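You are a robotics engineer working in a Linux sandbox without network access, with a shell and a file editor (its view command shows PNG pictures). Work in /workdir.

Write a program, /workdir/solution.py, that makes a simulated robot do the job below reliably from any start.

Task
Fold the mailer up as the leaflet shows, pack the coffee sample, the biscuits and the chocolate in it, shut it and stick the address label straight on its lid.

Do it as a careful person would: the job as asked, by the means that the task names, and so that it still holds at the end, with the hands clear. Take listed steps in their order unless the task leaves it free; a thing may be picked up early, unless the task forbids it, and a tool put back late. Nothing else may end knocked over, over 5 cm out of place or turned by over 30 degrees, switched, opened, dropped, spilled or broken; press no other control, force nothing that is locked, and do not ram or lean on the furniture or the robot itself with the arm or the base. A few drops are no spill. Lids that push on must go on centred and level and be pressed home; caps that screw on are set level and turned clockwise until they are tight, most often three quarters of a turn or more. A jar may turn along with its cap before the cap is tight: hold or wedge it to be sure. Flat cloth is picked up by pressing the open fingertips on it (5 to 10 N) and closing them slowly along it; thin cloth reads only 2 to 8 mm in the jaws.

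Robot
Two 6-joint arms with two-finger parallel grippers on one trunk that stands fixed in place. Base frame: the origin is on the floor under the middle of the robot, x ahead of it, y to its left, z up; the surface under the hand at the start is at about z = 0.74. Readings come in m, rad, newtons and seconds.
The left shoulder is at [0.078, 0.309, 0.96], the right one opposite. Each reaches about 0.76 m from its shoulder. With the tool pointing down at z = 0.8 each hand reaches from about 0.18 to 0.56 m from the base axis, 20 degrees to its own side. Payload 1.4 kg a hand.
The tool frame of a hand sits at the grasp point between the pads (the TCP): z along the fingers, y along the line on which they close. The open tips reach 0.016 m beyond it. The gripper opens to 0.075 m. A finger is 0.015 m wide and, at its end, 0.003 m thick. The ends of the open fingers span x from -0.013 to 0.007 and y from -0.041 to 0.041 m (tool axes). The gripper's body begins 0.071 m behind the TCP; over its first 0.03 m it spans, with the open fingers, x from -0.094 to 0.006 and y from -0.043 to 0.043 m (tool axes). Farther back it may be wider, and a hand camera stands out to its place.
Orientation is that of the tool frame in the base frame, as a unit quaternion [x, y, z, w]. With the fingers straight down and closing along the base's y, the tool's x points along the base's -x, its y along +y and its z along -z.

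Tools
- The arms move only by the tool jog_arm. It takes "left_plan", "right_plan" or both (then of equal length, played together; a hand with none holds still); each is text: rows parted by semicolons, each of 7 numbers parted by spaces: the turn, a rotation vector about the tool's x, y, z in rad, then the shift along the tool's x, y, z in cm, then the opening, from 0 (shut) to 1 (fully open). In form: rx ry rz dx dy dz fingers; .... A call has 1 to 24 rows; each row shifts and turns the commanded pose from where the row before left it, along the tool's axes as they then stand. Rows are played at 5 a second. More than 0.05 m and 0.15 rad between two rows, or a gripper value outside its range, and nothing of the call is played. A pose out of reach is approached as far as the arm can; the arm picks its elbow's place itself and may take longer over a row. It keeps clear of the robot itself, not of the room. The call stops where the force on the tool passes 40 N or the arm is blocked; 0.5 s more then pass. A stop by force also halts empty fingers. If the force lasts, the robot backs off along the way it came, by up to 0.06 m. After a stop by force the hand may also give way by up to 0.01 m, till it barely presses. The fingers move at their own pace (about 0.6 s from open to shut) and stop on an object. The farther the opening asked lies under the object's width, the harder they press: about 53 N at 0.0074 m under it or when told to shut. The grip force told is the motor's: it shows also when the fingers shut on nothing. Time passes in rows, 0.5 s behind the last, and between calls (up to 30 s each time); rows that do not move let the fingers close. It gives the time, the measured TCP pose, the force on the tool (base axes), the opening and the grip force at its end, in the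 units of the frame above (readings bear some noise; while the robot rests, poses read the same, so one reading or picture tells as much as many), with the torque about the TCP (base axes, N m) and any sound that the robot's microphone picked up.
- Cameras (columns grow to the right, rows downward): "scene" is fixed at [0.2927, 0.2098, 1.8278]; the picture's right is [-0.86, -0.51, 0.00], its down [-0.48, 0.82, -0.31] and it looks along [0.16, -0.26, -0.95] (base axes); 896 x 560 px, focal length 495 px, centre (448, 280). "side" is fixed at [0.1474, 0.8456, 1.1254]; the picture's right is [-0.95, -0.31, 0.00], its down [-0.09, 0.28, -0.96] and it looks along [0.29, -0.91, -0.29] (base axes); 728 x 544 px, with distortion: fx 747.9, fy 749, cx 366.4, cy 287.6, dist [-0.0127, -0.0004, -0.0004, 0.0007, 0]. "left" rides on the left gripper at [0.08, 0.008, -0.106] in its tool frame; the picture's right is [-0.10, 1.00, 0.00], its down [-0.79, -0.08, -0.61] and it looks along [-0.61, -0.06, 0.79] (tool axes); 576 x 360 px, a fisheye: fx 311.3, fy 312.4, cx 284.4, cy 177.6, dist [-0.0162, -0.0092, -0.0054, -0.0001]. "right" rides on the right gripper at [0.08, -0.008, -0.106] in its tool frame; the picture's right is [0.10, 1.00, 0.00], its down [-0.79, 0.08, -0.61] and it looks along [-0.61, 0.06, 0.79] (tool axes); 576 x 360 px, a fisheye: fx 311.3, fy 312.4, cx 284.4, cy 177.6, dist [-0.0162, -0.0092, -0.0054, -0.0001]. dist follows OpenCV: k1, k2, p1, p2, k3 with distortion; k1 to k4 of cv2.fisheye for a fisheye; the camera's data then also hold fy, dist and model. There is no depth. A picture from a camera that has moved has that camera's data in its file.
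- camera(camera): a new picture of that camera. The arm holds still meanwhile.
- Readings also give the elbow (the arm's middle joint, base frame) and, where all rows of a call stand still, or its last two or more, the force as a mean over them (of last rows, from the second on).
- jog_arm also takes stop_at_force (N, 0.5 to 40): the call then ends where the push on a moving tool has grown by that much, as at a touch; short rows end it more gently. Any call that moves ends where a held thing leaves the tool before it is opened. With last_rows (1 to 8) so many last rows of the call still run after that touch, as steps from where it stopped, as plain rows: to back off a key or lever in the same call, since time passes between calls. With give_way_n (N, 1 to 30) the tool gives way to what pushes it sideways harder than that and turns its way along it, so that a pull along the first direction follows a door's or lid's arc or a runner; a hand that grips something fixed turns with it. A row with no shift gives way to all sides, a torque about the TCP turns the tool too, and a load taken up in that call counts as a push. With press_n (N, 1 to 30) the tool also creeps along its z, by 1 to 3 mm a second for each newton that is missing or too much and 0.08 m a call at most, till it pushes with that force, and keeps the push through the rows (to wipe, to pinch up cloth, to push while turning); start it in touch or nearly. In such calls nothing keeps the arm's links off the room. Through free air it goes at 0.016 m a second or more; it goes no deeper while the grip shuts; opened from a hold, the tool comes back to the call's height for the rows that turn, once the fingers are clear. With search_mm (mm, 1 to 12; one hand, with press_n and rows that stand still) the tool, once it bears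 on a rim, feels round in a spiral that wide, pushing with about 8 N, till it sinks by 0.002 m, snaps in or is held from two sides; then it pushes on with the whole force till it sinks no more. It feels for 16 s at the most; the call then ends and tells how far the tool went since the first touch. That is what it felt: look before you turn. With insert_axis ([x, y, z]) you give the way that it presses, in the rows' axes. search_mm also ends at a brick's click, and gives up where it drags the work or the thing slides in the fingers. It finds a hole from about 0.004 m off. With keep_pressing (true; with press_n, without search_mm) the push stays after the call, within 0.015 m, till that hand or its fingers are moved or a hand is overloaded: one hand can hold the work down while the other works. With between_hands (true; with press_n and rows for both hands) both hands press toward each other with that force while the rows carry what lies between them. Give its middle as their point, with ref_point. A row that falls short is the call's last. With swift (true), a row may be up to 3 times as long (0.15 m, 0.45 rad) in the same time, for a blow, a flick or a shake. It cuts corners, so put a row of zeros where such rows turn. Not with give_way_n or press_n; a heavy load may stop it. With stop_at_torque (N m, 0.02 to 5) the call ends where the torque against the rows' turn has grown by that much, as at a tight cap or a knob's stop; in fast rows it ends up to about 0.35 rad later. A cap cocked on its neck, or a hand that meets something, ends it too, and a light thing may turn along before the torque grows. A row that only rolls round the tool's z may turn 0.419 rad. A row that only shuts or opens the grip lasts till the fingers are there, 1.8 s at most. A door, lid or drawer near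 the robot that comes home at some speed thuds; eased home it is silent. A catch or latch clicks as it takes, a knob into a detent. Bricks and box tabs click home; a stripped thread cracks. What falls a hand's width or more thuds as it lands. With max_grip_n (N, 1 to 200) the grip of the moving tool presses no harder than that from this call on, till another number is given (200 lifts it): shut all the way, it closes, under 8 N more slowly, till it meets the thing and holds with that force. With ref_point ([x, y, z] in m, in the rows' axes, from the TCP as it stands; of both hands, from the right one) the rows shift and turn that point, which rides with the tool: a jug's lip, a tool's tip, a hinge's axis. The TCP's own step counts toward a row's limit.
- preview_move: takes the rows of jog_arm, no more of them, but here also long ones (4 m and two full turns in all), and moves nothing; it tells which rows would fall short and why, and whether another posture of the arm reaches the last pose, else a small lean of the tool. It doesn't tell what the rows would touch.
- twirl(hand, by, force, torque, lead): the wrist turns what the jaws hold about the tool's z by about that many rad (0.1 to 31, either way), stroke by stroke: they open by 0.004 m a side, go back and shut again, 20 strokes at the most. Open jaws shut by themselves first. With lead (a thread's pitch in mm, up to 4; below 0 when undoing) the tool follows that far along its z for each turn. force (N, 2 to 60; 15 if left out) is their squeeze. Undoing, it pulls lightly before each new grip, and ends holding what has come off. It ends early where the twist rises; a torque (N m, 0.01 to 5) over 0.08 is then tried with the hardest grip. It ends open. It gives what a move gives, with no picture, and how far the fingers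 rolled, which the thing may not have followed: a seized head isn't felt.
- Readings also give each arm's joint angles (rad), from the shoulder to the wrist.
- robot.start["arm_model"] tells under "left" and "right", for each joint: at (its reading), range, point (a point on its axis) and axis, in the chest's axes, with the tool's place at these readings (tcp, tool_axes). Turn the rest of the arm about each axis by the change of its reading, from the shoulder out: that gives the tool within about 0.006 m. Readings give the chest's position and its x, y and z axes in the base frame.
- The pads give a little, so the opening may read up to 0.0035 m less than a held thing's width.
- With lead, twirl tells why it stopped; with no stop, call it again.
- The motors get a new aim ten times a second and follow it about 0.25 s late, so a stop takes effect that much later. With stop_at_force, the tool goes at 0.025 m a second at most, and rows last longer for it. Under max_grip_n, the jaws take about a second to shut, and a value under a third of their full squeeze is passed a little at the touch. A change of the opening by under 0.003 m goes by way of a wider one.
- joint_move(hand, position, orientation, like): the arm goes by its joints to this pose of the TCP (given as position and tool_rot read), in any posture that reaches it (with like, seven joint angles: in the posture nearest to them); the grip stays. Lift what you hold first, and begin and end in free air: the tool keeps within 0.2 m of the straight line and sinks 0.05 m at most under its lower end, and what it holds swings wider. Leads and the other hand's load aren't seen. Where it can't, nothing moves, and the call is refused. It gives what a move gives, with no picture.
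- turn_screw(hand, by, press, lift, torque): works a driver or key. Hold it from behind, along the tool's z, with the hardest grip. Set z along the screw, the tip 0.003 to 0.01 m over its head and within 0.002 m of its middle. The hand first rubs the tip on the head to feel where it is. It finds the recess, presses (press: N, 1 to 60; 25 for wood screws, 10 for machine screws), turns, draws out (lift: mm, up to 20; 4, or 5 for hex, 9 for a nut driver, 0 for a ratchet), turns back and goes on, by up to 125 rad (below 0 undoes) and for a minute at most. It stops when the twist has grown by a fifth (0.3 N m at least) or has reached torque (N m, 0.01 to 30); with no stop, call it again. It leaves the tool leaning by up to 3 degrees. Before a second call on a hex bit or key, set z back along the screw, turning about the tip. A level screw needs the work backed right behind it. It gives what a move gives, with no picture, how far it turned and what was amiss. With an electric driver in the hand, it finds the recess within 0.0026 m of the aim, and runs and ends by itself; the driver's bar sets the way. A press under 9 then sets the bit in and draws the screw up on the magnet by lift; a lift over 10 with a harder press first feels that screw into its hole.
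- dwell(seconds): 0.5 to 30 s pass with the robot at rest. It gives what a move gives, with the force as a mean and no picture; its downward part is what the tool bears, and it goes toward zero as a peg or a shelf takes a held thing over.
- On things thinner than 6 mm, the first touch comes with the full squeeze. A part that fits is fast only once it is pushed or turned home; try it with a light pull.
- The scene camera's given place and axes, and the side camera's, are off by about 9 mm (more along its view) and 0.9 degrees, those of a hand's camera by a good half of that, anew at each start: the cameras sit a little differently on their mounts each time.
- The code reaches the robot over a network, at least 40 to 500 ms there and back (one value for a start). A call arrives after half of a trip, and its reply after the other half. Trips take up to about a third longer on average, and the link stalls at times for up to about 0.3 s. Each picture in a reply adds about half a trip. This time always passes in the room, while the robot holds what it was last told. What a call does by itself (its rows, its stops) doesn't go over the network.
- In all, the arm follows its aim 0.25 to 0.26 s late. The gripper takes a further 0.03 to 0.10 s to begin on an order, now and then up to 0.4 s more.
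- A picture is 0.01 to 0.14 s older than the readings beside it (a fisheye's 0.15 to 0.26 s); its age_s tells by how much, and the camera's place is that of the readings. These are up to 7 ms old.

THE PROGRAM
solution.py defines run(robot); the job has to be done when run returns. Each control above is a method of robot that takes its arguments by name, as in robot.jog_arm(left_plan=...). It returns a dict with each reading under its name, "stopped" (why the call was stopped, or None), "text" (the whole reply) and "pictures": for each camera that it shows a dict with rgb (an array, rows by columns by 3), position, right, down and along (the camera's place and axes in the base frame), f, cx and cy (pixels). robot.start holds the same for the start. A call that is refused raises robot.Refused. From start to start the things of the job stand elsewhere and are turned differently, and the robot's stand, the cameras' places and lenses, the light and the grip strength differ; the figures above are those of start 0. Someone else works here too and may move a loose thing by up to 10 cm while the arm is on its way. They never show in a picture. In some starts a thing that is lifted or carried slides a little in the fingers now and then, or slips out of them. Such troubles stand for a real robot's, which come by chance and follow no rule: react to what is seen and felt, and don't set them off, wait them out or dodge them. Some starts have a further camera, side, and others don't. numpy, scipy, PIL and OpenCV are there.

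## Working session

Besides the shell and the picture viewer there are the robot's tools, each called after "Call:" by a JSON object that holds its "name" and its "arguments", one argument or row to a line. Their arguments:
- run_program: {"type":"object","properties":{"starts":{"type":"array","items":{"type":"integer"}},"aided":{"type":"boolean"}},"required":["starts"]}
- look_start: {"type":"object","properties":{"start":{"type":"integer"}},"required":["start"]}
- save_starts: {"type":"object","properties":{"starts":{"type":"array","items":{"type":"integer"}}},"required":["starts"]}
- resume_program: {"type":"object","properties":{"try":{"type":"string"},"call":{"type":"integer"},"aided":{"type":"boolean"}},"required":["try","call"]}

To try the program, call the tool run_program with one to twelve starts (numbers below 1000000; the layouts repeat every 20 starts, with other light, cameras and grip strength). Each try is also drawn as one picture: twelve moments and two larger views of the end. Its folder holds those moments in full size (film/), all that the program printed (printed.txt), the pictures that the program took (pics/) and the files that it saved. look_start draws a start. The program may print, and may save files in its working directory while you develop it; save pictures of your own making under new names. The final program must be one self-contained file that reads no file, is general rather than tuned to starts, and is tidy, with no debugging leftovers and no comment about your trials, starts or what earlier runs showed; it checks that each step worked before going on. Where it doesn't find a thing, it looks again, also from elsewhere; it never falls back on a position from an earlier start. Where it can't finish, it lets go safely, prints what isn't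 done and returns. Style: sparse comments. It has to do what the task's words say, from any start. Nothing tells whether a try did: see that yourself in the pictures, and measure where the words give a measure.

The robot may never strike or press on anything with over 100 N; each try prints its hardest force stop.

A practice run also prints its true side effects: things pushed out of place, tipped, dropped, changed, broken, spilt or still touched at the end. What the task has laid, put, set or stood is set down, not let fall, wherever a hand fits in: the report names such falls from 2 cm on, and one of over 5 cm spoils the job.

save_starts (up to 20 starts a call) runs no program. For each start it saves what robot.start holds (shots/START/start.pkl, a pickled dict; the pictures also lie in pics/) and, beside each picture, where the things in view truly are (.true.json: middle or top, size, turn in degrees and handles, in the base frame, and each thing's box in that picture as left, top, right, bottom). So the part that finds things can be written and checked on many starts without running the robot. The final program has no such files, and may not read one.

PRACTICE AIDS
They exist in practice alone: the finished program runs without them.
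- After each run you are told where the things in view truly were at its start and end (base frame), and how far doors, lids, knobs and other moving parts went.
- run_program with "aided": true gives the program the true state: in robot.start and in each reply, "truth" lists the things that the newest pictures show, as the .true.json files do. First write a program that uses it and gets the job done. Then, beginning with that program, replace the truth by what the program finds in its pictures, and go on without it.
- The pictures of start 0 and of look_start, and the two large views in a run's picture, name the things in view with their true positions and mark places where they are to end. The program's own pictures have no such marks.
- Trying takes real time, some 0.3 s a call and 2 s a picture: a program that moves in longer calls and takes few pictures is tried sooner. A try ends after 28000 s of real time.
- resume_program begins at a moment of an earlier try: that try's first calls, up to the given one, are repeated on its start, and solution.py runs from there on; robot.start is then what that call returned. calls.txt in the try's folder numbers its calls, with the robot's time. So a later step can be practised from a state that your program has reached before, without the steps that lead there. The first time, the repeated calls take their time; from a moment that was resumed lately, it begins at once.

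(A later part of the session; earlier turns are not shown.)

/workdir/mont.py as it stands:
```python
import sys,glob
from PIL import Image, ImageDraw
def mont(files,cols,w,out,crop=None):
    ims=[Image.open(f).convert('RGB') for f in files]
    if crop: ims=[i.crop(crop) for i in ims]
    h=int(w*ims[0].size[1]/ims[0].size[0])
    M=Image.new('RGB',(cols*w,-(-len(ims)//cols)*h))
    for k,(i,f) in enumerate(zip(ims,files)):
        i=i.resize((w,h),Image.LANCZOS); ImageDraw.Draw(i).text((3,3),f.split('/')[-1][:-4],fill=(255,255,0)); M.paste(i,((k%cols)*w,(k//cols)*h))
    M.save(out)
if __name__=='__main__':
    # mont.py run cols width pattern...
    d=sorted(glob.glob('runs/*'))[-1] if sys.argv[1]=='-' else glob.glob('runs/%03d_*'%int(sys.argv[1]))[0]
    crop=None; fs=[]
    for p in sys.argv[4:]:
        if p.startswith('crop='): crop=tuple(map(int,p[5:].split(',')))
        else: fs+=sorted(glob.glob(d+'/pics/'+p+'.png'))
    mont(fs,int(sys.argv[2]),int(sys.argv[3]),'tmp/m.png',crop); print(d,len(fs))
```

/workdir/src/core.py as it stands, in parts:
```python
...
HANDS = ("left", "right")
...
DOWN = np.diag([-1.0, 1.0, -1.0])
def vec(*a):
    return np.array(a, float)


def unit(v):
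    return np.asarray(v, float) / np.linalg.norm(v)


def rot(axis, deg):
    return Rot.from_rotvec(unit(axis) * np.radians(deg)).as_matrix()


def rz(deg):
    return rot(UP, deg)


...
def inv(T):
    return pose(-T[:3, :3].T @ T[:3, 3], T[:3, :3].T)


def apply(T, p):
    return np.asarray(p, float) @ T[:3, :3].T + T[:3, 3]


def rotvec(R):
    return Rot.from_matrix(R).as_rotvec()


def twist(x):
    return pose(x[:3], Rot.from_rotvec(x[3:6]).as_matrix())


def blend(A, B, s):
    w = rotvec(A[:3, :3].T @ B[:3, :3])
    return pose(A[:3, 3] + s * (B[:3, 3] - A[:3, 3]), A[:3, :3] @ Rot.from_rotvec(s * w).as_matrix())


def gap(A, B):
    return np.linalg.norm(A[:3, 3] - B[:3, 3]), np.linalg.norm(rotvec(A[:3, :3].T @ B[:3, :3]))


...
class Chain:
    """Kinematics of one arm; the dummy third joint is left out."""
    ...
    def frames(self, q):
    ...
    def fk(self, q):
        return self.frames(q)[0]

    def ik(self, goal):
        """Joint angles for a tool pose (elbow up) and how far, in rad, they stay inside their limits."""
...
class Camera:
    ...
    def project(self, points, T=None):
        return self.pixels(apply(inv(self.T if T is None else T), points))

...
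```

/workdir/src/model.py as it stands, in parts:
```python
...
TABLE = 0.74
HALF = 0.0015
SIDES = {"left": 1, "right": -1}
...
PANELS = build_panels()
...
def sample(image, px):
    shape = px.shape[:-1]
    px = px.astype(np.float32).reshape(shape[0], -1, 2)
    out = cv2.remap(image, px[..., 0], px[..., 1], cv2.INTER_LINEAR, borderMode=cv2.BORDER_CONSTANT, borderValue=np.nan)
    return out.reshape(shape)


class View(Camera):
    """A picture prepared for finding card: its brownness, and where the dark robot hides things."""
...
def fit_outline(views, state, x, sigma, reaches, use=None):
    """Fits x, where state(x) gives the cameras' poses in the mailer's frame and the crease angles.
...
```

```bash
cd /workdir; cat > src/rig.py <<'E'


class Failed(Exception):
    pass


TIP = vec(0, 0, 0.016)
FRICTION = np.radians([0.3, 0.72, 0.58, 0.46, 0.4, 0.47])
FLEX = np.radians([0, 0.06, 0.04, 0.45, 0.5, 0])
# Calibration of an arm: joint offsets, shift and tilt of its base, shift and turn of its camera, wrist flex.
CAL_SIGMA = np.r_[[0.012, 0.02, 0.02, 0.04, 0.04, 0.06], [0.01] * 3, [0.008] * 3, [0.004] * 3, [0.007] * 3, [0.003] * 2]


def tool(heading, lean=0.0, roll=0.0):
    """Fingers down, their webs toward the heading, then leant so that they point toward it."""
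    return rz(heading) @ rot((0, 1, 0), -lean) @ DOWN @ rz(roll)


def at_tip(p, R, tip=TIP):
    return pose(np.asarray(p, float) - R @ tip, R)


class Arm:
    def __init__(self, name, start):
        self.name, self.side = name, SIDES[name]
        self.chain = Chain(start["arm_model"][name], np.array(start["chest position"]))
        self.cal = np.zeros(len(CAL_SIGMA))
        self.take(start)
        self.grip = min(1.0, self.width / 0.075)
        self.rebase()

    def take(self, reply):
        self.read = pose(reply[self.name + "_position"], Rot.from_quat(reply[self.name + "_tool_rot"]).as_matrix())
        self.q = self.chain.ik(self.read)[0]
        self.width = reply[self.name + "_grip_width"]
        self.force = np.array(reply[self.name + "_force"])

    def rebase(self):
        self.sent, self.aim, self.lead = self.read.copy(), self.read.copy(), np.zeros(6)

    def error(self, q, cal=None):
        """The motion that takes the tool from where it is read to where it is."""
        cal = self.cal if cal is None else cal
        T, pts, axes = self.chain.frames(q)
        masses = np.array([(pts[1] + pts[2]) / 2, (pts[2] + pts[3]) / 2, pts[3], apply(T, (-0.04, 0, -0.11))])
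        lever = masses[None] - pts[:, None]
        torque = 9.81 * (lever[..., 0] * axes[:, None, 1] - lever[..., 1] * axes[:, None, 0])
        load = (torque * vec(1.4, 1.0, 0.5, 1.0) * (np.arange(6)[:, None] <= vec(1, 2, 3, 5))).sum(1)
        flex = FLEX + np.r_[0, 0, 0, cal[18:20], 0]
        base = pose(pts[0]) @ twist(cal[6:12]) @ pose(-pts[0])
        return base @ self.chain.fk(q + cal[:6] + flex * load) @ inv(T)

    def true(self, read):
        return self.error(self.chain.ik(read)[0]) @ read

    def as_read(self, goal):
        read = goal
        for _ in range(4):
            read = inv(self.error(self.chain.ik(read)[0])) @ goal
        return read

    @property
    def pose(self):
        return self.true(self.read)

    @property
    def goal(self):
        return self.true(self.aim)

    @property
    def tip(self):
        return apply(self.pose, TIP)

    def room(self, goal):
        return self.chain.ik(self.as_read(goal))[1]

    def row(self, aim, lead, grip):
        """One row toward a pose as read, with the joints led on by their friction."""
        q = self.chain.ik(aim)[0]
        sent = self.chain.fk(q + lead) @ inv(self.chain.fk(q)) @ aim
        step = inv(self.sent) @ sent
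        self.sent, self.aim, self.lead, self.grip = sent, aim, lead, grip
        return " ".join("%.5f" % x for x in [*rotvec(step[:3, :3]), *step[:3, 3] * 100, grip])


class Rig:
    def __init__(self, robot):
        self.robot = robot
        self.arms = {name: Arm(name, robot.start) for name in HANDS}
        self.left, self.right = self.arms["left"], self.arms["right"]
        self.scene_cal = np.zeros(6)
        self.heard = ""

    def other(self, arm):
        return self.left if arm is self.right else self.right

    def play(self, rows, **options):
        for k in range(0, len(next(iter(rows.values()))), 24):
            reply = self.robot.jog_arm(**{a.name + "_plan": ";".join(r[k:k + 24]) for a, r in rows.items()}, **options)
            self.heard += reply["text"]
            for arm in self.arms.values():
                arm.take(reply)
            if reply["stopped"]:
                for arm in rows:
                    arm.rebase()
                return reply["stopped"]

    def move(self, paths, grip=None, speed=0.15, spin=35.0, settle=False, **options):
        """Takes the arms together through their lists of true poses; grip maps arms to openings."""
        paths = {a: [a.as_read(T) for T in (p if isinstance(p, list) else [p])] for a, p in paths.items()}
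        grip = {a: (grip or {}).get(a, a.grip) for a in paths}
        aims = {a: [a.aim] for a in paths}
        for k in range(max(map(len, paths.values()))):
            legs = {a: (aims[a][-1], p[min(k, len(p) - 1)]) for a, p in paths.items()}
            n = max(max(d / speed, np.degrees(t) / spin) for d, t in (gap(*leg) for leg in legs.values()))
            n = max(1, int(np.ceil(5 * n)))
            for a, leg in legs.items():
                aims[a] += [blend(*leg, (i + 1) / n) for i in range(n)]
        joints = {a: [a.chain.ik(T) for T in aims[a]] for a in paths}
        for a, solved in joints.items():
            if min(room for _, room in solved[1:]) < min(0.01, solved[0][1] - 0.005):
                raise Failed(f"the {a.name} arm cannot reach {np.round(aims[a][-1][:3, 3], 3)}")
        rows = {a: [] for a in paths}
        for a, solved in joints.items():
            for aim, (q0, _), (q1, _) in zip(aims[a][1:], solved, solved[1:]):
                lead = np.clip(a.lead + 6 * (q1 - q0), -FRICTION, FRICTION)
                rows[a].append(a.row(aim, lead, grip[a]))
        stopped = self.play(rows, **options)
        if settle and not stopped:
            self.settle(*paths)
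        return stopped

    def settle(self, *arms, within=0.0008):
        """Takes up what friction has left between the aim and the reading."""
        for _ in range(4):
            rows = {}
            for a in arms:
                shift, turn = gap(a.aim, a.read)
                if shift > within or turn > 0.008:
                    miss = a.chain.ik(a.aim)[0] - a.q
                    pulling = miss * (a.lead + miss) > 0.5 * FRICTION * np.abs(miss)
                    lead = np.where(pulling, a.lead + miss, 0.8 * FRICTION * np.sign(miss))
                    lead = np.clip(np.where(np.abs(miss) > 0.0012, lead, a.lead), -3 * FRICTION, 3 * FRICTION)
                    rows[a] = [a.row(a.aim, lead, a.grip)]
            if not rows:
                return
            self.play(rows)

    def set_grip(self, grips, **options):
        return self.play({a: [a.row(a.aim, a.lead, g)] for a, g in grips.items()}, **options)

    def look(self, arm=None):
        """A picture from a hand or the scene camera, placed where the camera truly is."""
        name = arm.name if arm else "scene"
        view = View(self.robot.camera(camera=name)["pictures"][name])
        view.told, view.arm = view.T, arm
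        if arm:
            view.q, view.tool, view.width = arm.q, arm.read, arm.width
        view.T = self.placed(view)
        return view

    def placed(self, view, cal=None):
        if view.arm is None:
            return view.told @ twist(self.scene_cal if cal is None else cal)
        cal = view.arm.cal if cal is None else cal
        return view.arm.error(view.q, cal) @ view.told @ twist(cal[12:18])
E
cat > src/calib.py <<'E'


def on_table(x, y, yaw):
    return pose((x, y, TABLE + HALF), rz(yaw))


def heading_of(T):
    return np.degrees(np.arctan2(T[1, 0], T[0, 0]))


def find_blank(view):
    """The flat blank's frame in a picture of the whole table, by matching its outline."""
    step, lo, hi = 0.005, vec(-0.15, -0.75), vec(0.95, 0.7)
    a, b = np.meshgrid(np.arange(lo[0], hi[0], step), np.arange(lo[1], hi[1], step), indexing="ij")
    top = sample(view.clean, view.project(np.stack([a, b, 0 * a + TABLE], -1)))
    wood = np.nanmedian(top[(a > 0.2) & (a < 0.7) & (np.abs(b) < 0.5)])
    card = np.nan_to_num(np.clip((top - wood - 0.12) / 0.08, -1, 1)).astype(np.float32)
    best = (-np.inf, None)
    for yaw in range(-60, 61, 3):
        mask = np.zeros((141, 141), np.uint8)
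        for _, _, _, pts in PANELS.values():
            cv2.fillPoly(mask, [np.round((pts @ rz(yaw)[:2, :2].T / step)[:, ::-1] + 70).astype(np.int32)], 1)
        template = 2.0 * mask - cv2.dilate(mask, np.ones((9, 9), np.uint8))
        score = cv2.matchTemplate(card, template.astype(np.float32), cv2.TM_CCORR) / np.abs(template).sum()
        i, j = np.unravel_index(score.argmax(), score.shape)
        if score[i, j] > best[0]:
            best = (score[i, j], on_table(*(lo + step * vec(i + 70, j + 70)), yaw))
    return best[1] if best[0] > 0.4 else None


def locate_camera(view, frame, loose):
    """The camera's pose in the flat blank's frame and its covariance, or None."""
    best = None
    for turn in (0, -6, 6, -12, 12) if loose else (0,):
        guess = inv(frame) @ view.T
        guess[:3, :3] = rz(turn) @ guess[:3, :3]
        reaches = (36, 30, 24, 16, 10, 6, 4, 3) if loose else (16, 10, 6, 4, 3)
        x, info, agree, seen = fit_outline([view], lambda x: ([guess @ twist(x)], {}), np.zeros(6), [0.02] * 3 + [0.06] * 3, reaches)
        if agree > max(100, 0.8 * seen):
            floor = np.diag([0.0005] * 3 + [0.002] * 3) ** 2
            best = guess @ twist(x), 0.3 * np.linalg.inv(info + np.eye(6)) + floor
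            break
    return best


def tip_points(width):
    return np.array([(0.0055, s * (width / 2 + 0.0012), 0.016) for s in (-1, 1)])


def find_tips(view):
    """Pixels of the two open fingertips in a hand's own picture, or None against a dark ground."""
    out = []
    for guess in view.project(apply(view.tool, tip_points(view.width)), view.told):
        x0, y0 = int(guess[0]) - 30, int(guess[1]) - 34
        roi = view.rgb[y0:y0 + 68, x0:x0 + 60].max(2).astype(np.float32)
        roi = cv2.resize(roi, None, fx=4, fy=4, interpolation=cv2.INTER_CUBIC)
        lo, hi = np.percentile(roi, (3, 55))
        _, label, stats, _ = cv2.connectedComponentsWithStats((roi < (lo + hi) / 2).astype(np.uint8))
        ys, xs = np.nonzero(label == 1 + np.argmax(stats[1:, 4]))
        end = xs[(ys >= ys.min() + 8) & (ys < ys.min() + 20)]
        if hi < 2.2 * lo or ys.min() < 4 or not len(end) or np.ptp(end) > 56:
            return None
        out.append((x0 + (end.mean() + 0.5) / 4 - 0.5, y0 + ys.min() / 4 - 0.5))
    return np.array(out)


def adjust(rig, frame, sights):
    """Fits both arms, the scene camera and the blank's place to all sights of the blank so far."""
    n = len(CAL_SIGMA)
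    part = {rig.left: slice(0, n), rig.right: slice(n, 2 * n), None: slice(2 * n, 2 * n + 6)}
    sigma = np.r_[CAL_SIGMA, CAL_SIGMA, 0.006, 0.006, 0.012, [0.01] * 3]
    x = np.r_[rig.left.cal, rig.right.cal, rig.scene_cal, frame[:2, 3], heading_of(frame)]
    whiten = [np.linalg.inv(np.linalg.cholesky(cov)) for _, _, cov in sights]
    tips = {}
    for view, _, _ in sights:
        if view.arm and view.tips is not None:
            tips.setdefault(view.arm, (view, []))[1].append(view.tips)

    def residuals(x):
        blank, r = on_table(*x[-3:]), [x[:-3] / sigma]
        for (view, seen, _), W in zip(sights, whiten):
            D = inv(blank @ seen) @ rig.placed(view, x[part[view.arm]])
            r.append(W @ np.r_[D[:3, 3], rotvec(D[:3, :3])])
        for arm, (view, found) in tips.items():
            px = view.project(apply(view.tool, tip_points(view.width)), view.told @ twist(x[part[arm]][12:18]))
            r.append((px - np.median(found, 0)).ravel() / 0.7)
        return np.concatenate(r)

    scale = np.r_[sigma, 0.02, 0.02, 2.0]
    for _ in range(3):
        r = residuals(x)
        J = np.array([(residuals(x + d) - r) * 1000 for d in np.diag(scale) / 1000]).T
        x = x - scale * np.linalg.lstsq(J, r, rcond=None)[0]
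    rig.left.cal, rig.right.cal, rig.scene_cal = x[part[rig.left]], x[part[rig.right]], x[part[None]]
    return on_table(*x[-3:]), np.sqrt(np.mean(residuals(x)[len(sigma):] ** 2))


def parked(arm):
    return pose((0.27, arm.side * 0.4, 0.99), tool(arm.side * 10))


def calibration_poses(arm, frame):
    """Varied poses from which the hand's camera sees the blank."""
    centre, base = apply(frame, (0.02, 0, 0)), arm.chain.point[0]
    poses = []
    for ahead, aside, height, lean, swing, roll in (
            (0.0, 0.03, 0.17, 15, 0, 0), (0.03, 0.09, 0.10, 5, 25, -25), (0.02, -0.01, 0.11, 40, -10, 10),
            (-0.01, 0.05, 0.12, 25, 35, 55), (0.05, 0.06, 0.12, 30, -30, -60), (0.0, 0.02, 0.09, 12, 0, 0)):
        p = centre + vec(ahead, arm.side * aside, height)
        p[0] = max(p[0], 0.31)
        heading = np.degrees(np.arctan2(p[1] - base[1], p[0] - base[0])) + arm.side * swing
        for _ in range(12):
            T = pose(p, tool(heading, lean, arm.side * roll))
            if arm.room(T) > 0.15:
                poses.append(T)
                break
            p = p + 0.015 * unit(np.r_[base[:2] - p[:2], 0])
    return poses


def calibrate(rig):
    """Uses the flat blank as a target to learn where the hands and cameras truly are."""
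    for _ in range(3):
        rig.move({a: parked(a) for a in rig.arms.values()}, {a: 1 for a in rig.arms.values()}, speed=0.2)
        view = rig.look()
        frame = find_blank(view)
        sight = None if frame is None else locate_camera(view, frame, False)
        if sight is None:
            continue
        sights = [(view, *sight)]
        frame, _ = adjust(rig, frame, sights)
        for arm in rig.arms.values():
            for T in calibration_poses(arm, frame):
                rig.move({arm: T}, speed=0.2)
                view = rig.look(arm)
                view.tips = find_tips(view)
                sight = locate_camera(view, frame, sum(v.arm is arm for v, _, _ in sights) < 3)
                if sight is not None:
                    sights.append((view, *sight))
                    frame, misfit = adjust(rig, frame, sights)
            rig.move({arm: parked(arm)}, speed=0.2)
        counts = [sum(v.arm is arm for v, _, _ in sights) for arm in rig.arms.values()]
        note("calibration", counts, misfit)
        if min(counts) >= 4 and misfit < 2.0:
            return frame
    raise Failed("the flat mailer could not be found and measured")
E
cat > src/devh.py <<'E'


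import pickle, glob, os, sys, time, traceback
np.set_printoptions(suppress=True, linewidth=220, precision=3)
_dbg = open("dbg.txt", "w")
def note(*a):
    print(f"[{Link.n}]", *[("%.3f" % x if isinstance(x, float) else x) for x in a], file=_dbg, flush=True)
class Link:
    n = 0; truth = {}; last = None
    def __init__(s, robot): s.r = robot; s.start = robot.start; s.Refused = robot.Refused
    def __getattr__(s, name):
        def call(**kw):
            r = getattr(s.r, name)(**kw); Link.n += 1
            t = r.get("truth")
            if t: Link.truth = {x["name"]: x for x in t}
            if name != "camera": Link.last = r
            if r.get("stopped"): note("STOPPED", r["stopped"])
            for l in r["text"].split("\n"):
                if l.split(":")[0] not in KNOWN and name != "camera" and not l.startswith(("left", "right", "chest")): note("TEXT", l[:200])
            return r
        return call
KNOWN = {"time_s", ""}
def short(n): return "".join(w[0].upper() if w in ("left", "right") else w[:5] for w in n.split()[1:] if w != "wall")
def tr(rig, label="", cams=("scene",), only=None):
    A = {}; m = None
    for c in cams:
        r = rig.robot.camera(camera=c)
        for n, t in Link.truth.items():
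            if "now" in t: A[short(n)] = t["now"]
            if n == "mailer": m = t
    note(label, m and (m["centre"], m["yaw"] + 90, m["tilt"]), " ".join(f"{k}={v:.0f}" for k, v in sorted(A.items()) if abs(v) >= 1))
def st(arm, F, label=""):
    note(label, arm.name[0], "tip", (apply(inv(F), arm.tip) * 1e3).round(1), "miss", (inv(F)[:3, :3] @ (arm.tip - apply(arm.goal, TIP)) * 1e3).round(1), "F", (inv(F)[:3, :3] @ arm.force).round(1), "w %.1f" % (arm.width * 1e3))
def save(name, rig, **state):
    link, rig.robot = rig.robot, None
    pickle.dump((Link.n, rig, state), open(f"ck_{name}.pkl", "wb"), protocol=4); rig.robot = link; note("CHECKPOINT", name)
def load(robot, run, name):
    Link.n, rig, state = pickle.load(open(f"/workdir/runs/{run}/ck_{name}.pkl", "rb")); rig.robot = robot
    return rig, state
def run(robot):
    import types
    mod = types.ModuleType("sol"); sys.modules["sol"] = mod
    for k, v in list(globals().items()):
        if isinstance(v, type) and v.__module__ == __name__: v.__module__ = "sol"; setattr(mod, k, v)
    try: main(Link(robot))
    except Exception: note(traceback.format_exc()); print("CRASH")
E
cat > b.sh <<'E'
#!/bin/bash
# build a development solution.py from the modules and an experiment
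cd /workdir; cat $(cat src/MODULES) src/devh.py src/$1.py > solution.py; python3 -m py_compile solution.py
E
cat > d.sh <<'E'
#!/bin/bash
cd /workdir; n=$(ls runs | tail -1 | cut -c1-3); for d in runs/${n}_*; do echo "== $d"; tail -n ${1:-60} $d/dbg.txt | cut -c1-${2:-220}; done
E
chmod +x b.sh d.sh; echo "src/core.py src/model.py src/rig.py src/calib.py" > src/MODULES
cat > src/x1.py <<'E'
def main(robot):
    rig=Rig(robot); t0=time.time()
    F=calibrate(rig)
    note(F[:3,3],heading_of(F),time.time()-t0)
    for a in rig.arms.values(): note(np.degrees(a.cal[:6]),a.cal[6:9]*1e3,a.cal[12:15]*1e3)
    save('cal',rig,F=F)
    L,R=rig.left,rig.right
    for a in (L,R):
        Rt=tool(-a.side*45,15)
        rig.move({a:F@at_tip((0,a.side*.04,0.03),Rt)},{a:0},settle=True); st(a,F)
        for z in (0.01,0.006,0.004,0.002,0.0,-0.002,-0.005,-0.008,-0.012):
            rig.move({a:F@at_tip((0,a.side*.04,z),Rt)},speed=0.03); st(a,F,z)
        rig.move({a:F@at_tip((0,a.side*.04,0.1),Rt)})
        rig.move({a:parked(a)})
E
./b.sh x1
```

```text
(no output)
```

Call:
{"name": "run_program", "arguments": {
  "starts": [17],
  "aided": true
}}

```text
start 17: the program ran to its end; ended at 7 s after 5 calls; force stops 0; side effects: none; picture: runs/006_start17/film.png
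truly, at the start (base frame, m): mailer middle [0.341, -0.033, 0.741], turned -101.0 degrees; coffee sample middle [0.593, 0.288, 0.756], turned 88.0 degrees; mailer inside top [0.345, -0.034, 0.743], turned -101.0 degrees; biscuits middle [0.499, 0.302, 0.756], turned 79.0 degrees; chocolate middle [0.407, 0.305, 0.756], turned 87.0 degrees; address label middle [0.436, -0.362, 0.815], turned -101.0 degrees; mailer right outer wall middle [0.317, -0.16, 0.741], turned to -0.0 degrees (shut 90.0, open 0.0); mailer right wall top middle [0.309, -0.198, 0.741], turned to 0.0 degrees (shut 90.0, open 0.0); mailer right front ear middle [0.228, -0.13, 0.741], turned to -0.0 degrees (shut 90.0, open 0.0); mailer right back ear middle [0.41, -0.165, 0.741], turned to 0.0 degrees (shut 90.0, open 0.0); mailer front wall middle [0.249, -0.015, 0.741], turned to 0.0 degrees (shut 90.0, open 0.0); mailer back wall middle [0.434, -0.051, 0.741], turned to -0.0 degrees (shut 90.0, open 0.0); mailer right inner wall middle [0.302, -0.235, 0.741], turned to 0.0 degrees (shut 90.0, open 0.0); mailer right lid wing middle [0.504, -0.176, 0.741], turned to 0.0 degrees (shut 90.0, open 0.0); mailer left outer wall middle [0.366, 0.093, 0.741], turned to -0.0 degrees (shut 90.0, open 0.0); mailer lid middle [0.525, -0.069, 0.741], turned to -0.0 degrees (shut 90.0, open 0.0)
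truly, at the end (base frame, m): mailer middle [0.341, -0.033, 0.741], turned -101.0 degrees; coffee sample middle [0.593, 0.288, 0.756], turned 88.0 degrees; mailer inside top [0.345, -0.034, 0.743], turned -101.0 degrees; biscuits middle [0.499, 0.302, 0.756], turned 79.0 degrees; chocolate middle [0.407, 0.305, 0.756], turned 87.0 degrees; address label middle [0.436, -0.362, 0.815], turned -101.0 degrees; mailer front wall middle [0.249, -0.015, 0.741], turned to 0.0 degrees (shut 90.0, open 0.0); mailer left outer wall middle [0.366, 0.093, 0.741], turned to -0.0 degrees (shut 90.0, open 0.0); mailer back wall middle [0.434, -0.051, 0.741], turned to -0.0 degrees (shut 90.0, open 0.0); mailer left front ear middle [0.272, 0.099, 0.741], turned to -0.0 degrees (shut 90.0, open 0.0); mailer left back ear middle [0.455, 0.063, 0.741], turned to 0.0 degrees (shut 90.0, open 0.0); mailer right outer wall middle [0.317, -0.16, 0.741], turned to -0.0 degrees (shut 90.0, open 0.0); mailer left wall top middle [0.373, 0.132, 0.741], turned to 0.0 degrees (shut 90.0, open 0.0); mailer right front ear middle [0.228, -0.13, 0.741], turned to -0.0 degrees (shut 90.0, open 0.0); mailer right back ear middle [0.41, -0.165, 0.741], turned to 0.0 degrees (shut 90.0, open 0.0); mailer right wall top middle [0.309, -0.198, 0.741], turned to 0.0 degrees (shut 90.0, open 0.0)
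truly, parts that move: mailer right outer wall turns from 90 (shut) to 0 (open) degrees: -0 at the start, -0 to -0 on the way, -0 at the end; mailer right wall top turns from 90 (shut) to 0 (open) degrees: 0 at the start, 0 to 0 on the way, 0 at the end; mailer right front ear turns from 90 (shut) to 0 (open) degrees: -0 at the start, -0 to -0 on the way, -0 at the end; mailer right back ear turns from 90 (shut) to 0 (open) degrees: 0 at the start, 0 to 0 on the way, 0 at the end; mailer front wall turns from 90 (shut) to 0 (open) degrees: 0 at the start, 0 to 0 on the way, 0 at the end; mailer back wall turns from 90 (shut) to 0 (open) degrees: -0 at the start, -0 to -0 on the way, -0 at the end; mailer right inner wall turns from 90 (shut) to 0 (open) degrees: 0 at the start, 0 to 0 on the way, 0 at the end; mailer right lid wing turns from 90 (shut) to 0 (open) degrees: 0 at the start, 0 to 0 on the way, 0 at the end
CRASH
```

```bash
cd /workdir; ./d.sh
```

```text
== runs/006_start17
[4] Traceback (most recent call last):
  File "solution.py", line 683, in run
    try: main(Link(robot))
         ~~~~^^^^^^^^^^^^^
  File "solution.py", line 687, in main
    F=calibrate(rig)
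  File "solution.py", line 626, in calibrate
    rig.move({arm: T}, speed=0.2)
    ~~~~~~~~^^^^^^^^^^^^^^^^^^^^^
  File "solution.py", line 454, in move
    stopped = self.play(rows, **options)
  File "solution.py", line 425, in play
    reply = self.robot.jog_arm(**{a.name + "_plan": ";".join(r[k:k + 24]) for a, r in rows.items()}, **options)
  File "solution.py", line 651, in call
    r = getattr(s.r, name)(**kw); Link.n += 1
           ~~~~~~~~~~~~^^
Refused: row 1 steps farther than a row can; nothing moved
```

```bash
cd /workdir; sed -i 's/speed=0.15, spin=35.0/speed=0.16, spin=24.0/' src/rig.py; sed -i 's/, speed=0.2)/)/' src/calib.py; ./b.sh x1
```

```text
(no output)
```

Call:
{"name": "run_program", "arguments": {
  "starts": [17],
  "aided": true
}}

```text
start 17: the program ran to its end; ended at 106 s after 56 calls; force stops 0; side effects: none; picture: runs/007_start17/film.png
truly, at the start (base frame, m): mailer middle [0.341, -0.033, 0.741], turned -101.0 degrees; coffee sample middle [0.593, 0.288, 0.756], turned 88.0 degrees; mailer inside top [0.345, -0.034, 0.743], turned -101.0 degrees; biscuits middle [0.499, 0.302, 0.756], turned 79.0 degrees; chocolate middle [0.407, 0.305, 0.756], turned 87.0 degrees; address label middle [0.436, -0.362, 0.815], turned -101.0 degrees; mailer right outer wall middle [0.317, -0.16, 0.741], turned to -0.0 degrees (shut 90.0, open 0.0); mailer right wall top middle [0.309, -0.198, 0.741], turned to 0.0 degrees (shut 90.0, open 0.0); mailer right front ear middle [0.228, -0.13, 0.741], turned to -0.0 degrees (shut 90.0, open 0.0); mailer right back ear middle [0.41, -0.165, 0.741], turned to 0.0 degrees (shut 90.0, open 0.0); mailer front wall middle [0.249, -0.015, 0.741], turned to 0.0 degrees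 (shut 90.0, open 0.0); mailer back wall middle [0.434, -0.051, 0.741], turned to -0.0 degrees (shut 90.0, open 0.0); mailer right inner wall middle [0.302, -0.235, 0.741], turned to 0.0 degrees (shut 90.0, open 0.0); mailer right lid wing middle [0.504, -0.176, 0.741], turned to 0.0 degrees (shut 90.0, open 0.0); mailer left outer wall middle [0.366, 0.093, 0.741], turned to -0.0 degrees (shut 90.0, open 0.0); mailer lid middle [0.525, -0.069, 0.741], turned to -0.0 degrees (shut 90.0, open 0.0)
truly, at the end (base frame, m): mailer middle [0.341, -0.033, 0.741], turned -101.0 degrees; coffee sample middle [0.593, 0.288, 0.756], turned 88.0 degrees; mailer inside top [0.345, -0.034, 0.743], turned -101.0 degrees; biscuits middle [0.499, 0.302, 0.756], turned 79.0 degrees; chocolate middle [0.407, 0.305, 0.756], turned 87.0 degrees; address label middle [0.436, -0.362, 0.815], turned -101.0 degrees; label feeder middle [0.476, -0.37, 0.777], turned -101.0 degrees; mailer right inner wall middle [0.302, -0.235, 0.742], turned to -0.0 degrees (shut 90.0, open 0.0); mailer right wall top middle [0.309, -0.198, 0.742], turned to -0.0 degrees (shut 90.0, open 0.0); gift goods board middle [0.499, 0.298, 0.744], turned 84.0 degrees; green t-shirt middle [0.503, 0.583, 0.784]; mailer right outer wall middle [0.317, -0.16, 0.742], turned to 0.0 degrees (shut 90.0, open 0.0); mailer left inner wall middle [0.381, 0.169, 0.742], turned to -0.0 degrees (shut 90.0, open 0.0); mailer right back ear middle [0.41, -0.165, 0.742], turned to 0.0 degrees (shut 90.0, open 0.0); mailer right front ear middle [0.228, -0.13, 0.742], turned to 0.0 degrees (shut 90.0, open 0.0); mailer left wall top middle [0.373, 0.132, 0.742], turned to -0.0 degrees (shut 90.0, open 0.0)
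truly, parts that move: mailer right outer wall turns from 90 (shut) to 0 (open) degrees: -0 at the start, -0 to -0 on the way, 0 at the end; mailer right wall top turns from 90 (shut) to 0 (open) degrees: 0 at the start, 0 to 0 on the way, -0 at the end; mailer right front ear turns from 90 (shut) to 0 (open) degrees: -0 at the start, -0 to -0 on the way, 0 at the end; mailer right back ear turns from 90 (shut) to 0 (open) degrees: 0 at the start, 0 to 0 on the way, 0 at the end; mailer front wall turns from 90 (shut) to 0 (open) degrees: 0 at the start, 0 to 0 on the way, 0 at the end; mailer back wall turns from 90 (shut) to 0 (open) degrees: -0 at the start, -0 to -0 on the way, 0 at the end; mailer right inner wall turns from 90 (shut) to 0 (open) degrees: 0 at the start, 0 to 0 on the way, -0 at the end; mailer right lid wing turns from 90 (shut) to 0 (open) degrees: 0 at the start, 0 to 0 on the way, 0 at the end
```

```bash
cd /workdir; ./d.sh
```

```text
== runs/007_start17
[28] calibration [6, 6] 0.925
[28] [ 0.327 -0.032  0.741] -11.267 60.932
[28] [-0.046 -1.822  1.319 -3.509  0.523 -0.847] [-24.486  -4.89   -1.757] [-1.933  0.974 -1.375]
[28] [-0.727 -1.815  1.843  2.678 -0.928 -6.051] [ 3.724 10.962 -2.409] [-0.511  1.243 -3.315]
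[28] CHECKPOINT cal
[33]  l tip [-2.4 41.2 29.2] miss [-2.4  1.2 -0.8] F [ 1.  -0.9 -1.4] w 0.0
[34] 0.010 l tip [ 0.  39.7  9.6] miss [ 0.  -0.3 -0.4] F [1.6 0.6 2.2] w 0.0
[35] 0.006 l tip [-0.5 40.1  5.3] miss [-0.5  0.1 -0.7] F [0.7 0.2 2.4] w 0.0
[36] 0.004 l tip [-0.4 39.7  4.9] miss [-0.4 -0.3  0.9] F [ 0.4 -0.8  2.7] w 0.0
[37] 0.002 l tip [-0.3 39.8  4.8] miss [-0.3 -0.2  2.8] F [-0.5  0.9  4.3] w 0.0
[38] 0.000 l tip [-0.3 39.9  4.7] miss [-0.3 -0.1  4.7] F [-0.9  0.9  4.9] w 0.0
[39] -0.002 l tip [-0.  40.3  4.5] miss [-0.   0.3  6.5] F [-1.6  1.4  6.2] w 0.0
[40] -0.005 l tip [-0.3 39.8  4.5] miss [-0.3 -0.2  9.5] F [0.4 0.9 8.6] w 0.0
[41] -0.008 l tip [-0.4 39.8  4.4] miss [-0.4 -0.2 12.4] F [-0.1  0.7  9.6] w 0.0
[42] -0.012 l tip [-0.6 39.5  4.1] miss [-0.6 -0.5 16.1] F [-1.   1.5 12. ] w 0.0
[45]  r tip [  0.3 -39.6  30.2] miss [0.3 0.4 0.2] F [-0.6 -3.4  0.8] w 0.0
[46] 0.010 r tip [ -1.6 -40.5   8.6] miss [-1.6 -0.5 -1.4] F [0.3 0.4 2.3] w 0.0
[47] 0.006 r tip [ -2.  -41.5   5. ] miss [-2.  -1.5 -1. ] F [0.5 0.2 1.3] w 0.0
[48] 0.004 r tip [ -2.2 -41.4   4.8] miss [-2.2 -1.4  0.8] F [-0.8 -1.3  3.2] w 0.0
[49] 0.002 r tip [ -2.3 -41.3   4.5] miss [-2.3 -1.3  2.5] F [-0.3 -1.1  5. ] w 0.0
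[50] 0.000 r tip [ -2.5 -41.3   4.3] miss [-2.5 -1.3  4.3] F [-0.6 -1.6  6.8] w 0.0
[51] -0.002 r tip [ -2.4 -41.3   3.9] miss [-2.4 -1.3  5.9] F [-1.3 -2.   8.9] w 0.0
[52] -0.005 r tip [ -2.3 -41.2   4. ] miss [-2.3 -1.2  9. ] F [-2.4 -3.  11. ] w 0.0
[53] -0.008 r tip [ -2.3 -41.2   3.6] miss [-2.3 -1.2 11.6] F [-2.2 -3.7 13.4] w 0.0
[54] -0.012 r tip [ -2.4 -41.3   2.9] miss [-2.4 -1.3 14.9] F [-2.5 -2.6 16.1] w 0.0
```

```bash
cd /workdir; python3 - <<'E'
s=open('src/rig.py').read()
a=s.index('def tool(');b=s.index('def at_tip')
s=s[:a]+'''def tool(web, lean=0.0, toward=None):
    """Fingers down with their webs at one heading, then leant to point toward another (degrees)."""
    toward = web if toward is None else toward
    return rot(rz(toward)[:, 1], -lean) @ rz(web) @ DOWN


'''+s[b:]
open('src/rig.py','w').write(s)
s=open('src/calib.py').read()
s=s.replace("tool(heading, lean, arm.side * roll)","tool(heading - arm.side * roll, lean, heading)")
open('src/calib.py','w').write(s)
E
cat > src/x1.py <<'E'
def main(robot):
    rig,S=load(robot,'007_start17','cal'); F=S['F']
    L,R=rig.left,rig.right
    RL=tool(0,30,-60); RR=tool(0,30,90)
    rig.move({L:F@at_tip((0,0.04,0.05),RL),R:F@at_tip((0,-.255,0.04),RR)},{L:0,R:0},settle=True)
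    rig.move({L:F@at_tip((0,0.04,-0.008),RL),R:F@at_tip((0,-.255,-0.001),RR)},speed=0.04); st(L,F); st(R,F)
    rig.move({R:F@at_tip((0,-.233,-0.001),RR)},speed=0.02); st(R,F); tr(rig,'in',('right','scene'))
    save('edge',rig,F=F)
    for a in (3,7,15,30,50):
        r=0.138
        rig.move({R:F@at_tip((0,-.0932-r*np.cos(np.radians(a)),r*np.sin(np.radians(a))),RR)},speed=0.03); st(R,F); tr(rig,a,('right','side'))
    rig.move({R:F@at_tip((0,-.25,0.12),RR)},speed=0.05); tr(rig,'off',('right','side'))
    robot.dwell(seconds=10); tr(rig,'off',('scene','side'))
E
./b.sh x1
```

```text
(no output)
```

Call:
{"name": "resume_program", "arguments": {
  "try": "007_start17",
  "call": 28,
  "aided": true
}}

```text
start 17: the program ran to its end; ended at 105 s after 30 calls; force stops 0; side effects: gift box is still touched; picture: runs/008_start17/film.png
truly, at the start (base frame, m): mailer middle [0.341, -0.033, 0.741], turned -101.0 degrees; coffee sample middle [0.593, 0.288, 0.756], turned 88.0 degrees; mailer inside top [0.345, -0.034, 0.743], turned -101.0 degrees; biscuits middle [0.499, 0.302, 0.756], turned 79.0 degrees; chocolate middle [0.407, 0.305, 0.756], turned 87.0 degrees; address label middle [0.436, -0.362, 0.815], turned -101.0 degrees; mailer right outer wall middle [0.317, -0.16, 0.741], turned to -0.0 degrees (shut 90.0, open 0.0); mailer right wall top middle [0.309, -0.198, 0.741], turned to 0.0 degrees (shut 90.0, open 0.0); mailer right front ear middle [0.228, -0.13, 0.741], turned to -0.0 degrees (shut 90.0, open 0.0); mailer right back ear middle [0.41, -0.165, 0.741], turned to 0.0 degrees (shut 90.0, open 0.0); mailer front wall middle [0.249, -0.015, 0.741], turned to 0.0 degrees (shut 90.0, open 0.0); mailer back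 wall middle [0.434, -0.051, 0.741], turned to -0.0 degrees (shut 90.0, open 0.0); mailer right inner wall middle [0.302, -0.235, 0.741], turned to 0.0 degrees (shut 90.0, open 0.0); mailer right lid wing middle [0.504, -0.176, 0.741], turned to 0.0 degrees (shut 90.0, open 0.0); mailer left outer wall middle [0.366, 0.093, 0.741], turned to -0.0 degrees (shut 90.0, open 0.0); mailer lid middle [0.525, -0.069, 0.741], turned to -0.0 degrees (shut 90.0, open 0.0)
truly, at the end (base frame, m): mailer middle [0.344, -0.039, 0.741], turned -101.0 degrees; coffee sample middle [0.593, 0.288, 0.756], turned 88.0 degrees; mailer inside top [0.348, -0.04, 0.743], turned -101.0 degrees; biscuits middle [0.499, 0.302, 0.756], turned 79.0 degrees; chocolate middle [0.407, 0.305, 0.756], turned 87.0 degrees; address label middle [0.436, -0.362, 0.815], turned -101.0 degrees; mailer left outer wall middle [0.368, 0.088, 0.741], turned to 0.0 degrees (shut 90.0, open 0.0); mailer front wall middle [0.251, -0.021, 0.742], turned to 0.0 degrees (shut 90.0, open 0.0); mailer back wall middle [0.437, -0.057, 0.741], turned to 0.0 degrees (shut 90.0, open 0.0); mailer left front ear middle [0.274, 0.093, 0.742], turned to 0.0 degrees (shut 90.0, open 0.0); mailer left back ear middle [0.457, 0.057, 0.742], turned to 0.0 degrees (shut 90.0, open 0.0); mailer left wall top middle [0.376, 0.126, 0.742], turned to -0.0 degrees (shut 90.0, open 0.0); mailer right inner wall middle [0.304, -0.241, 0.743], turned to 0.3 degrees (shut 90.0, open 0.0); mailer left inner wall middle [0.383, 0.163, 0.742], turned to -0.0 degrees (shut 90.0, open 0.0); mailer right wall top middle [0.312, -0.204, 0.742], turned to 0.4 degrees (shut 90.0, open 0.0); mailer right outer wall middle [0.319, -0.166, 0.742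], turned to 0.5 degrees (shut 90.0, open 0.0)
truly, parts that move: mailer right outer wall turns from 90 (shut) to 0 (open) degrees: -0 at the start, -0 to 0.5 on the way, 0.5 at the end; mailer right wall top turns from 90 (shut) to 0 (open) degrees: 0 at the start, 0 to 0.4 on the way, 0.4 at the end; mailer right front ear turns from 90 (shut) to 0 (open) degrees: -0 at the start, -0 to -0 on the way, 0 at the end; mailer right back ear turns from 90 (shut) to 0 (open) degrees: 0 at the start, 0 to 0 on the way, 0 at the end; mailer front wall turns from 90 (shut) to 0 (open) degrees: 0 at the start, 0 to 0 on the way, 0 at the end; mailer back wall turns from 90 (shut) to 0 (open) degrees: -0 at the start, -0 to -0 on the way, 0 at the end; mailer right inner wall turns from 90 (shut) to 0 (open) degrees: 0 at the start, 0 to 0.3 on the way, 0.3 at the end; mailer right lid wing turns from 90 (shut) to 0 (open) degrees: 0 at the start, 0 to 0 on the way, 0 at the end
```

```bash
cd /workdir; ./d.sh; python3 mont.py - 4 480 '*right' '*side'
```

```text
== runs/008_start17
[34]  l tip [ 2.5 34.7  4.3] miss [ 2.5 -5.3 12.3] F [-0.3  1.9  8.1] w 0.0
[34]  r tip [  -1.3 -254.1    0.9] miss [-1.3  0.9  1.9] F [-0.2 -2.   6.5] w 0.2
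[35]  r tip [   2.5 -241.1    1. ] miss [ 2.5 -8.1  2. ] F [-0.5 -4.9  5.7] w 0.2
[37] in ([0.344, -0.039, 0.741], -11.0, 0) 
[37] CHECKPOINT edge
[38]  r tip [   1.6 -240.9    2.5] miss [ 1.6 -9.9 -4.7] F [ 0.6 -5.9 -3.7] w 0.2
[40] 3 ([0.344, -0.039, 0.741], -11.0, 0) 
[41]  r tip [   2.1 -229.9   17. ] miss [2.1 0.3 0.1] F [ 2.6  0.  -1.7] w 0.2
[43] 7 ([0.344, -0.039, 0.741], -11.0, 0) 
[44]  r tip [   0.5 -226.5   35.6] miss [ 0.5  0.  -0.1] F [-0.2 -0.6 -2.8] w 0.2
[46] 15 ([0.344, -0.039, 0.741], -11.0, 0) 
[47]  r tip [   2.1 -212.1   69.1] miss [2.1 0.6 0.1] F [-0.6 -2.  -2.8] w 0.2
[49] 30 ([0.344, -0.039, 0.741], -11.0, 0) 
[50]  r tip [   0.2 -181.6  105.5] miss [ 0.2  0.3 -0.3] F [-0.6 -1.4 -2. ] w 0.2
[52] 50 ([0.344, -0.039, 0.741], -11.0, 0) 
[55] off ([0.344, -0.039, 0.741], -11.0, 0) 
[58] off ([0.344, -0.039, 0.741], -11.0, 0) 
runs/008_start17 14
```

View /workdir/tmp/m.png

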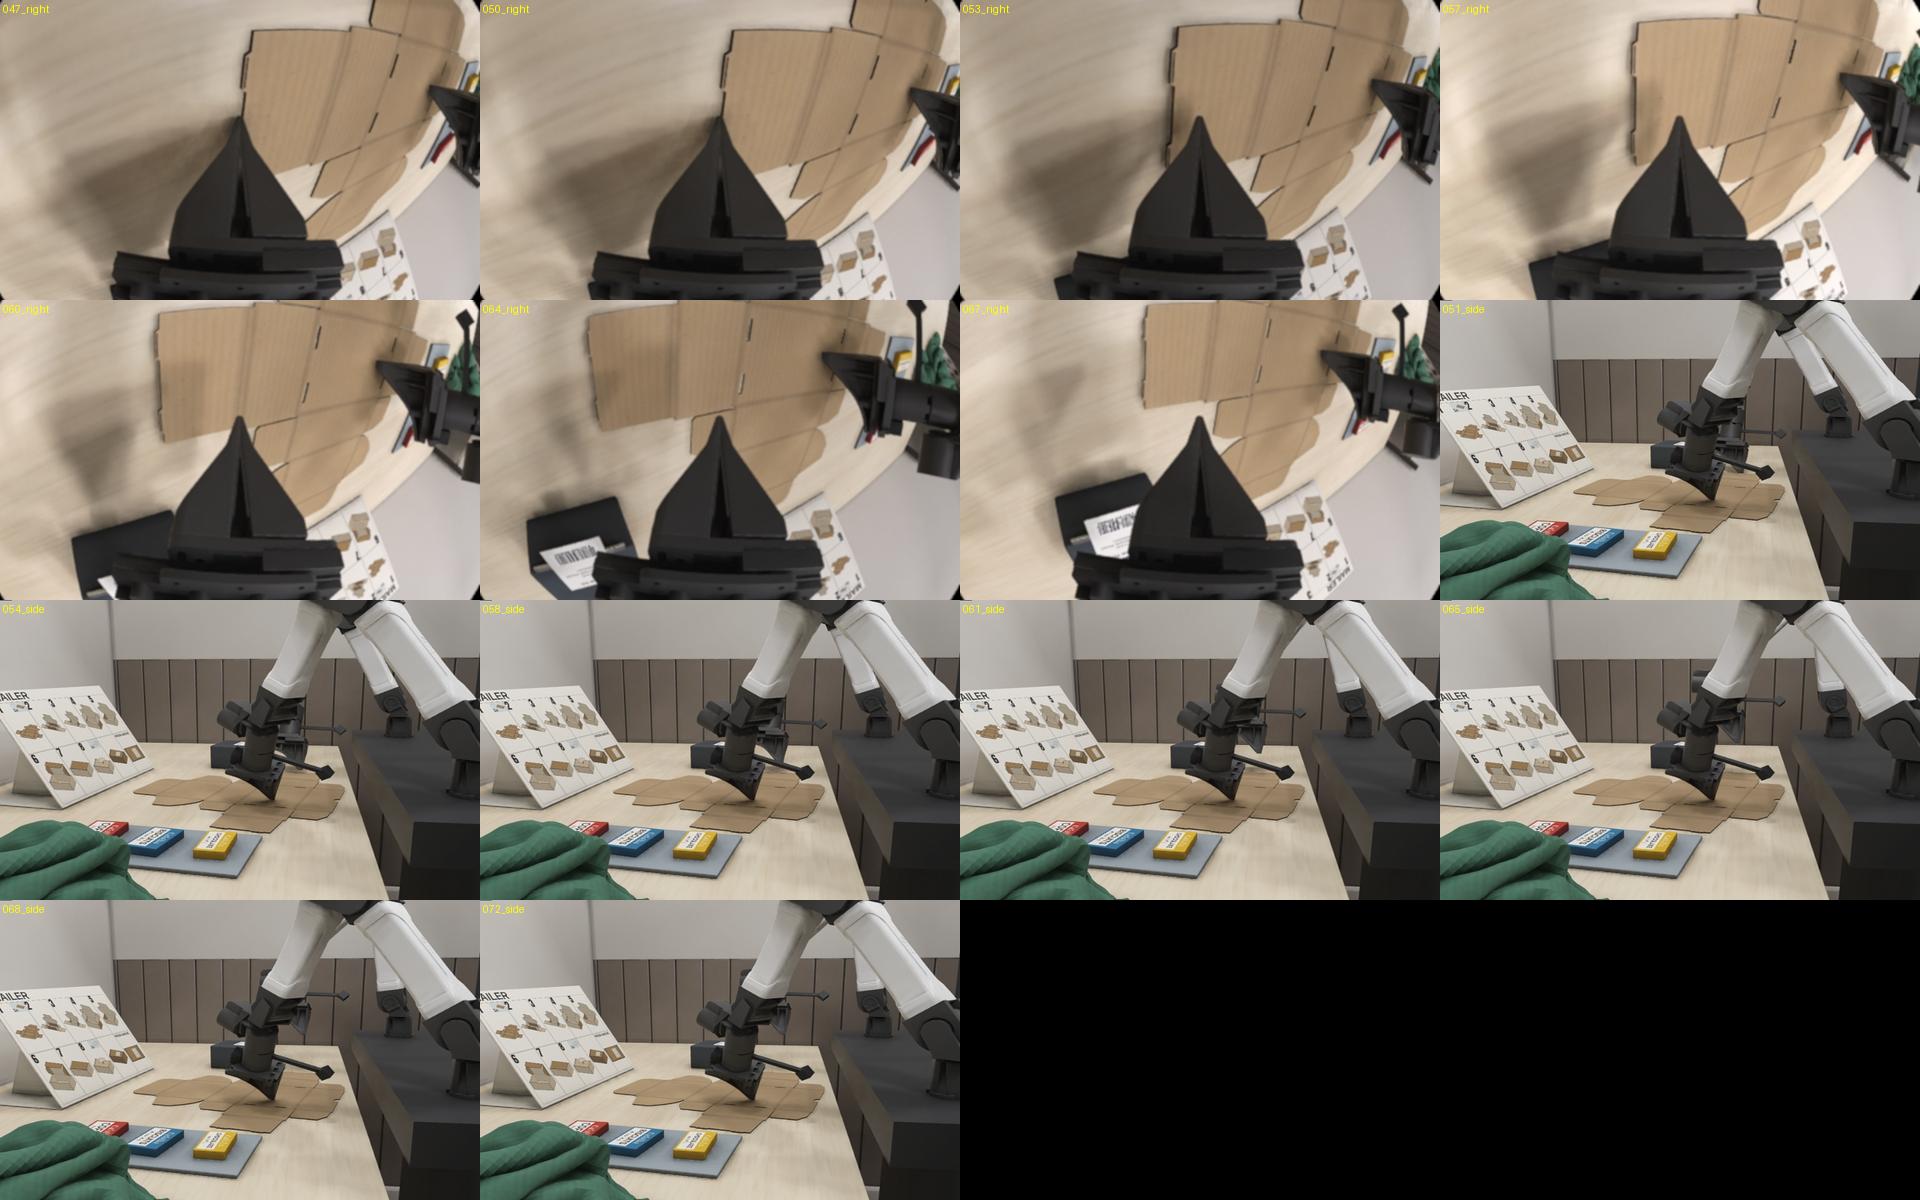

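```bash
cd /workdir; cat > src/x1.py <<'E'
def main(robot):
    rig,S=load(robot,'007_start17','cal'); F=S['F']
    L,R=rig.left,rig.right
    D=[]
    def rec(a):
        T,pts,ax=a.chain.frames(a.q); J=np.c_[np.cross(ax,T[:3,3]-pts),ax]
        r=robot.dwell(seconds=0.6); a.take(r)
        D.append((a.chain.ik(a.sent)[0]-a.q, J@np.r_[r[a.name+'_force'],r[a.name+'_moment']]))
    RR=tool(30,10,90)
    rig.move({R:F@at_tip((0,-.29,0.04),RR)},{R:0},settle=True)
    for d in [(0,0,0),(0,0,-.02),(.008,0,-.02),(-.008,0,-.02),(0,.008,-.02),(0,-.008,-.02),(0,.015,-.02),(0,0,-.005)]:
        rig.move({R:F@at_tip(vec(0,-.29,0)+d,RR)},speed=0.04); rec(R); st(R,F)
    for yw in (8,-8):
        rig.move({R:F@at_tip(vec(0,-.29,-.02),rz(yw)@RR)},speed=0.04); rec(R)
    A=np.array(D)
    for j in range(6): note(j,np.polyfit(A[:,0,j],A[:,1,j],1),np.corrcoef(A[:,0,j],A[:,1,j])[0,1],np.ptp(A[:,0,j]))
    rig.move({R:F@at_tip((0,-.29,0.1),RR)})
    TL=at_tip((0.36,0.0,0.84),tool(-90,55))
    rig.move({L:TL},{L:1},settle=True)
    for web,g in ((0,0),(90,0),(100,0.5)):
        rig.move({R:at_tip((0.36,-0.035,0.80),tool(web,30,90))},{R:g},settle=True); rig.look(L); rig.robot.camera(camera='side')
E
./b.sh x1
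```

```text
(no output)
```

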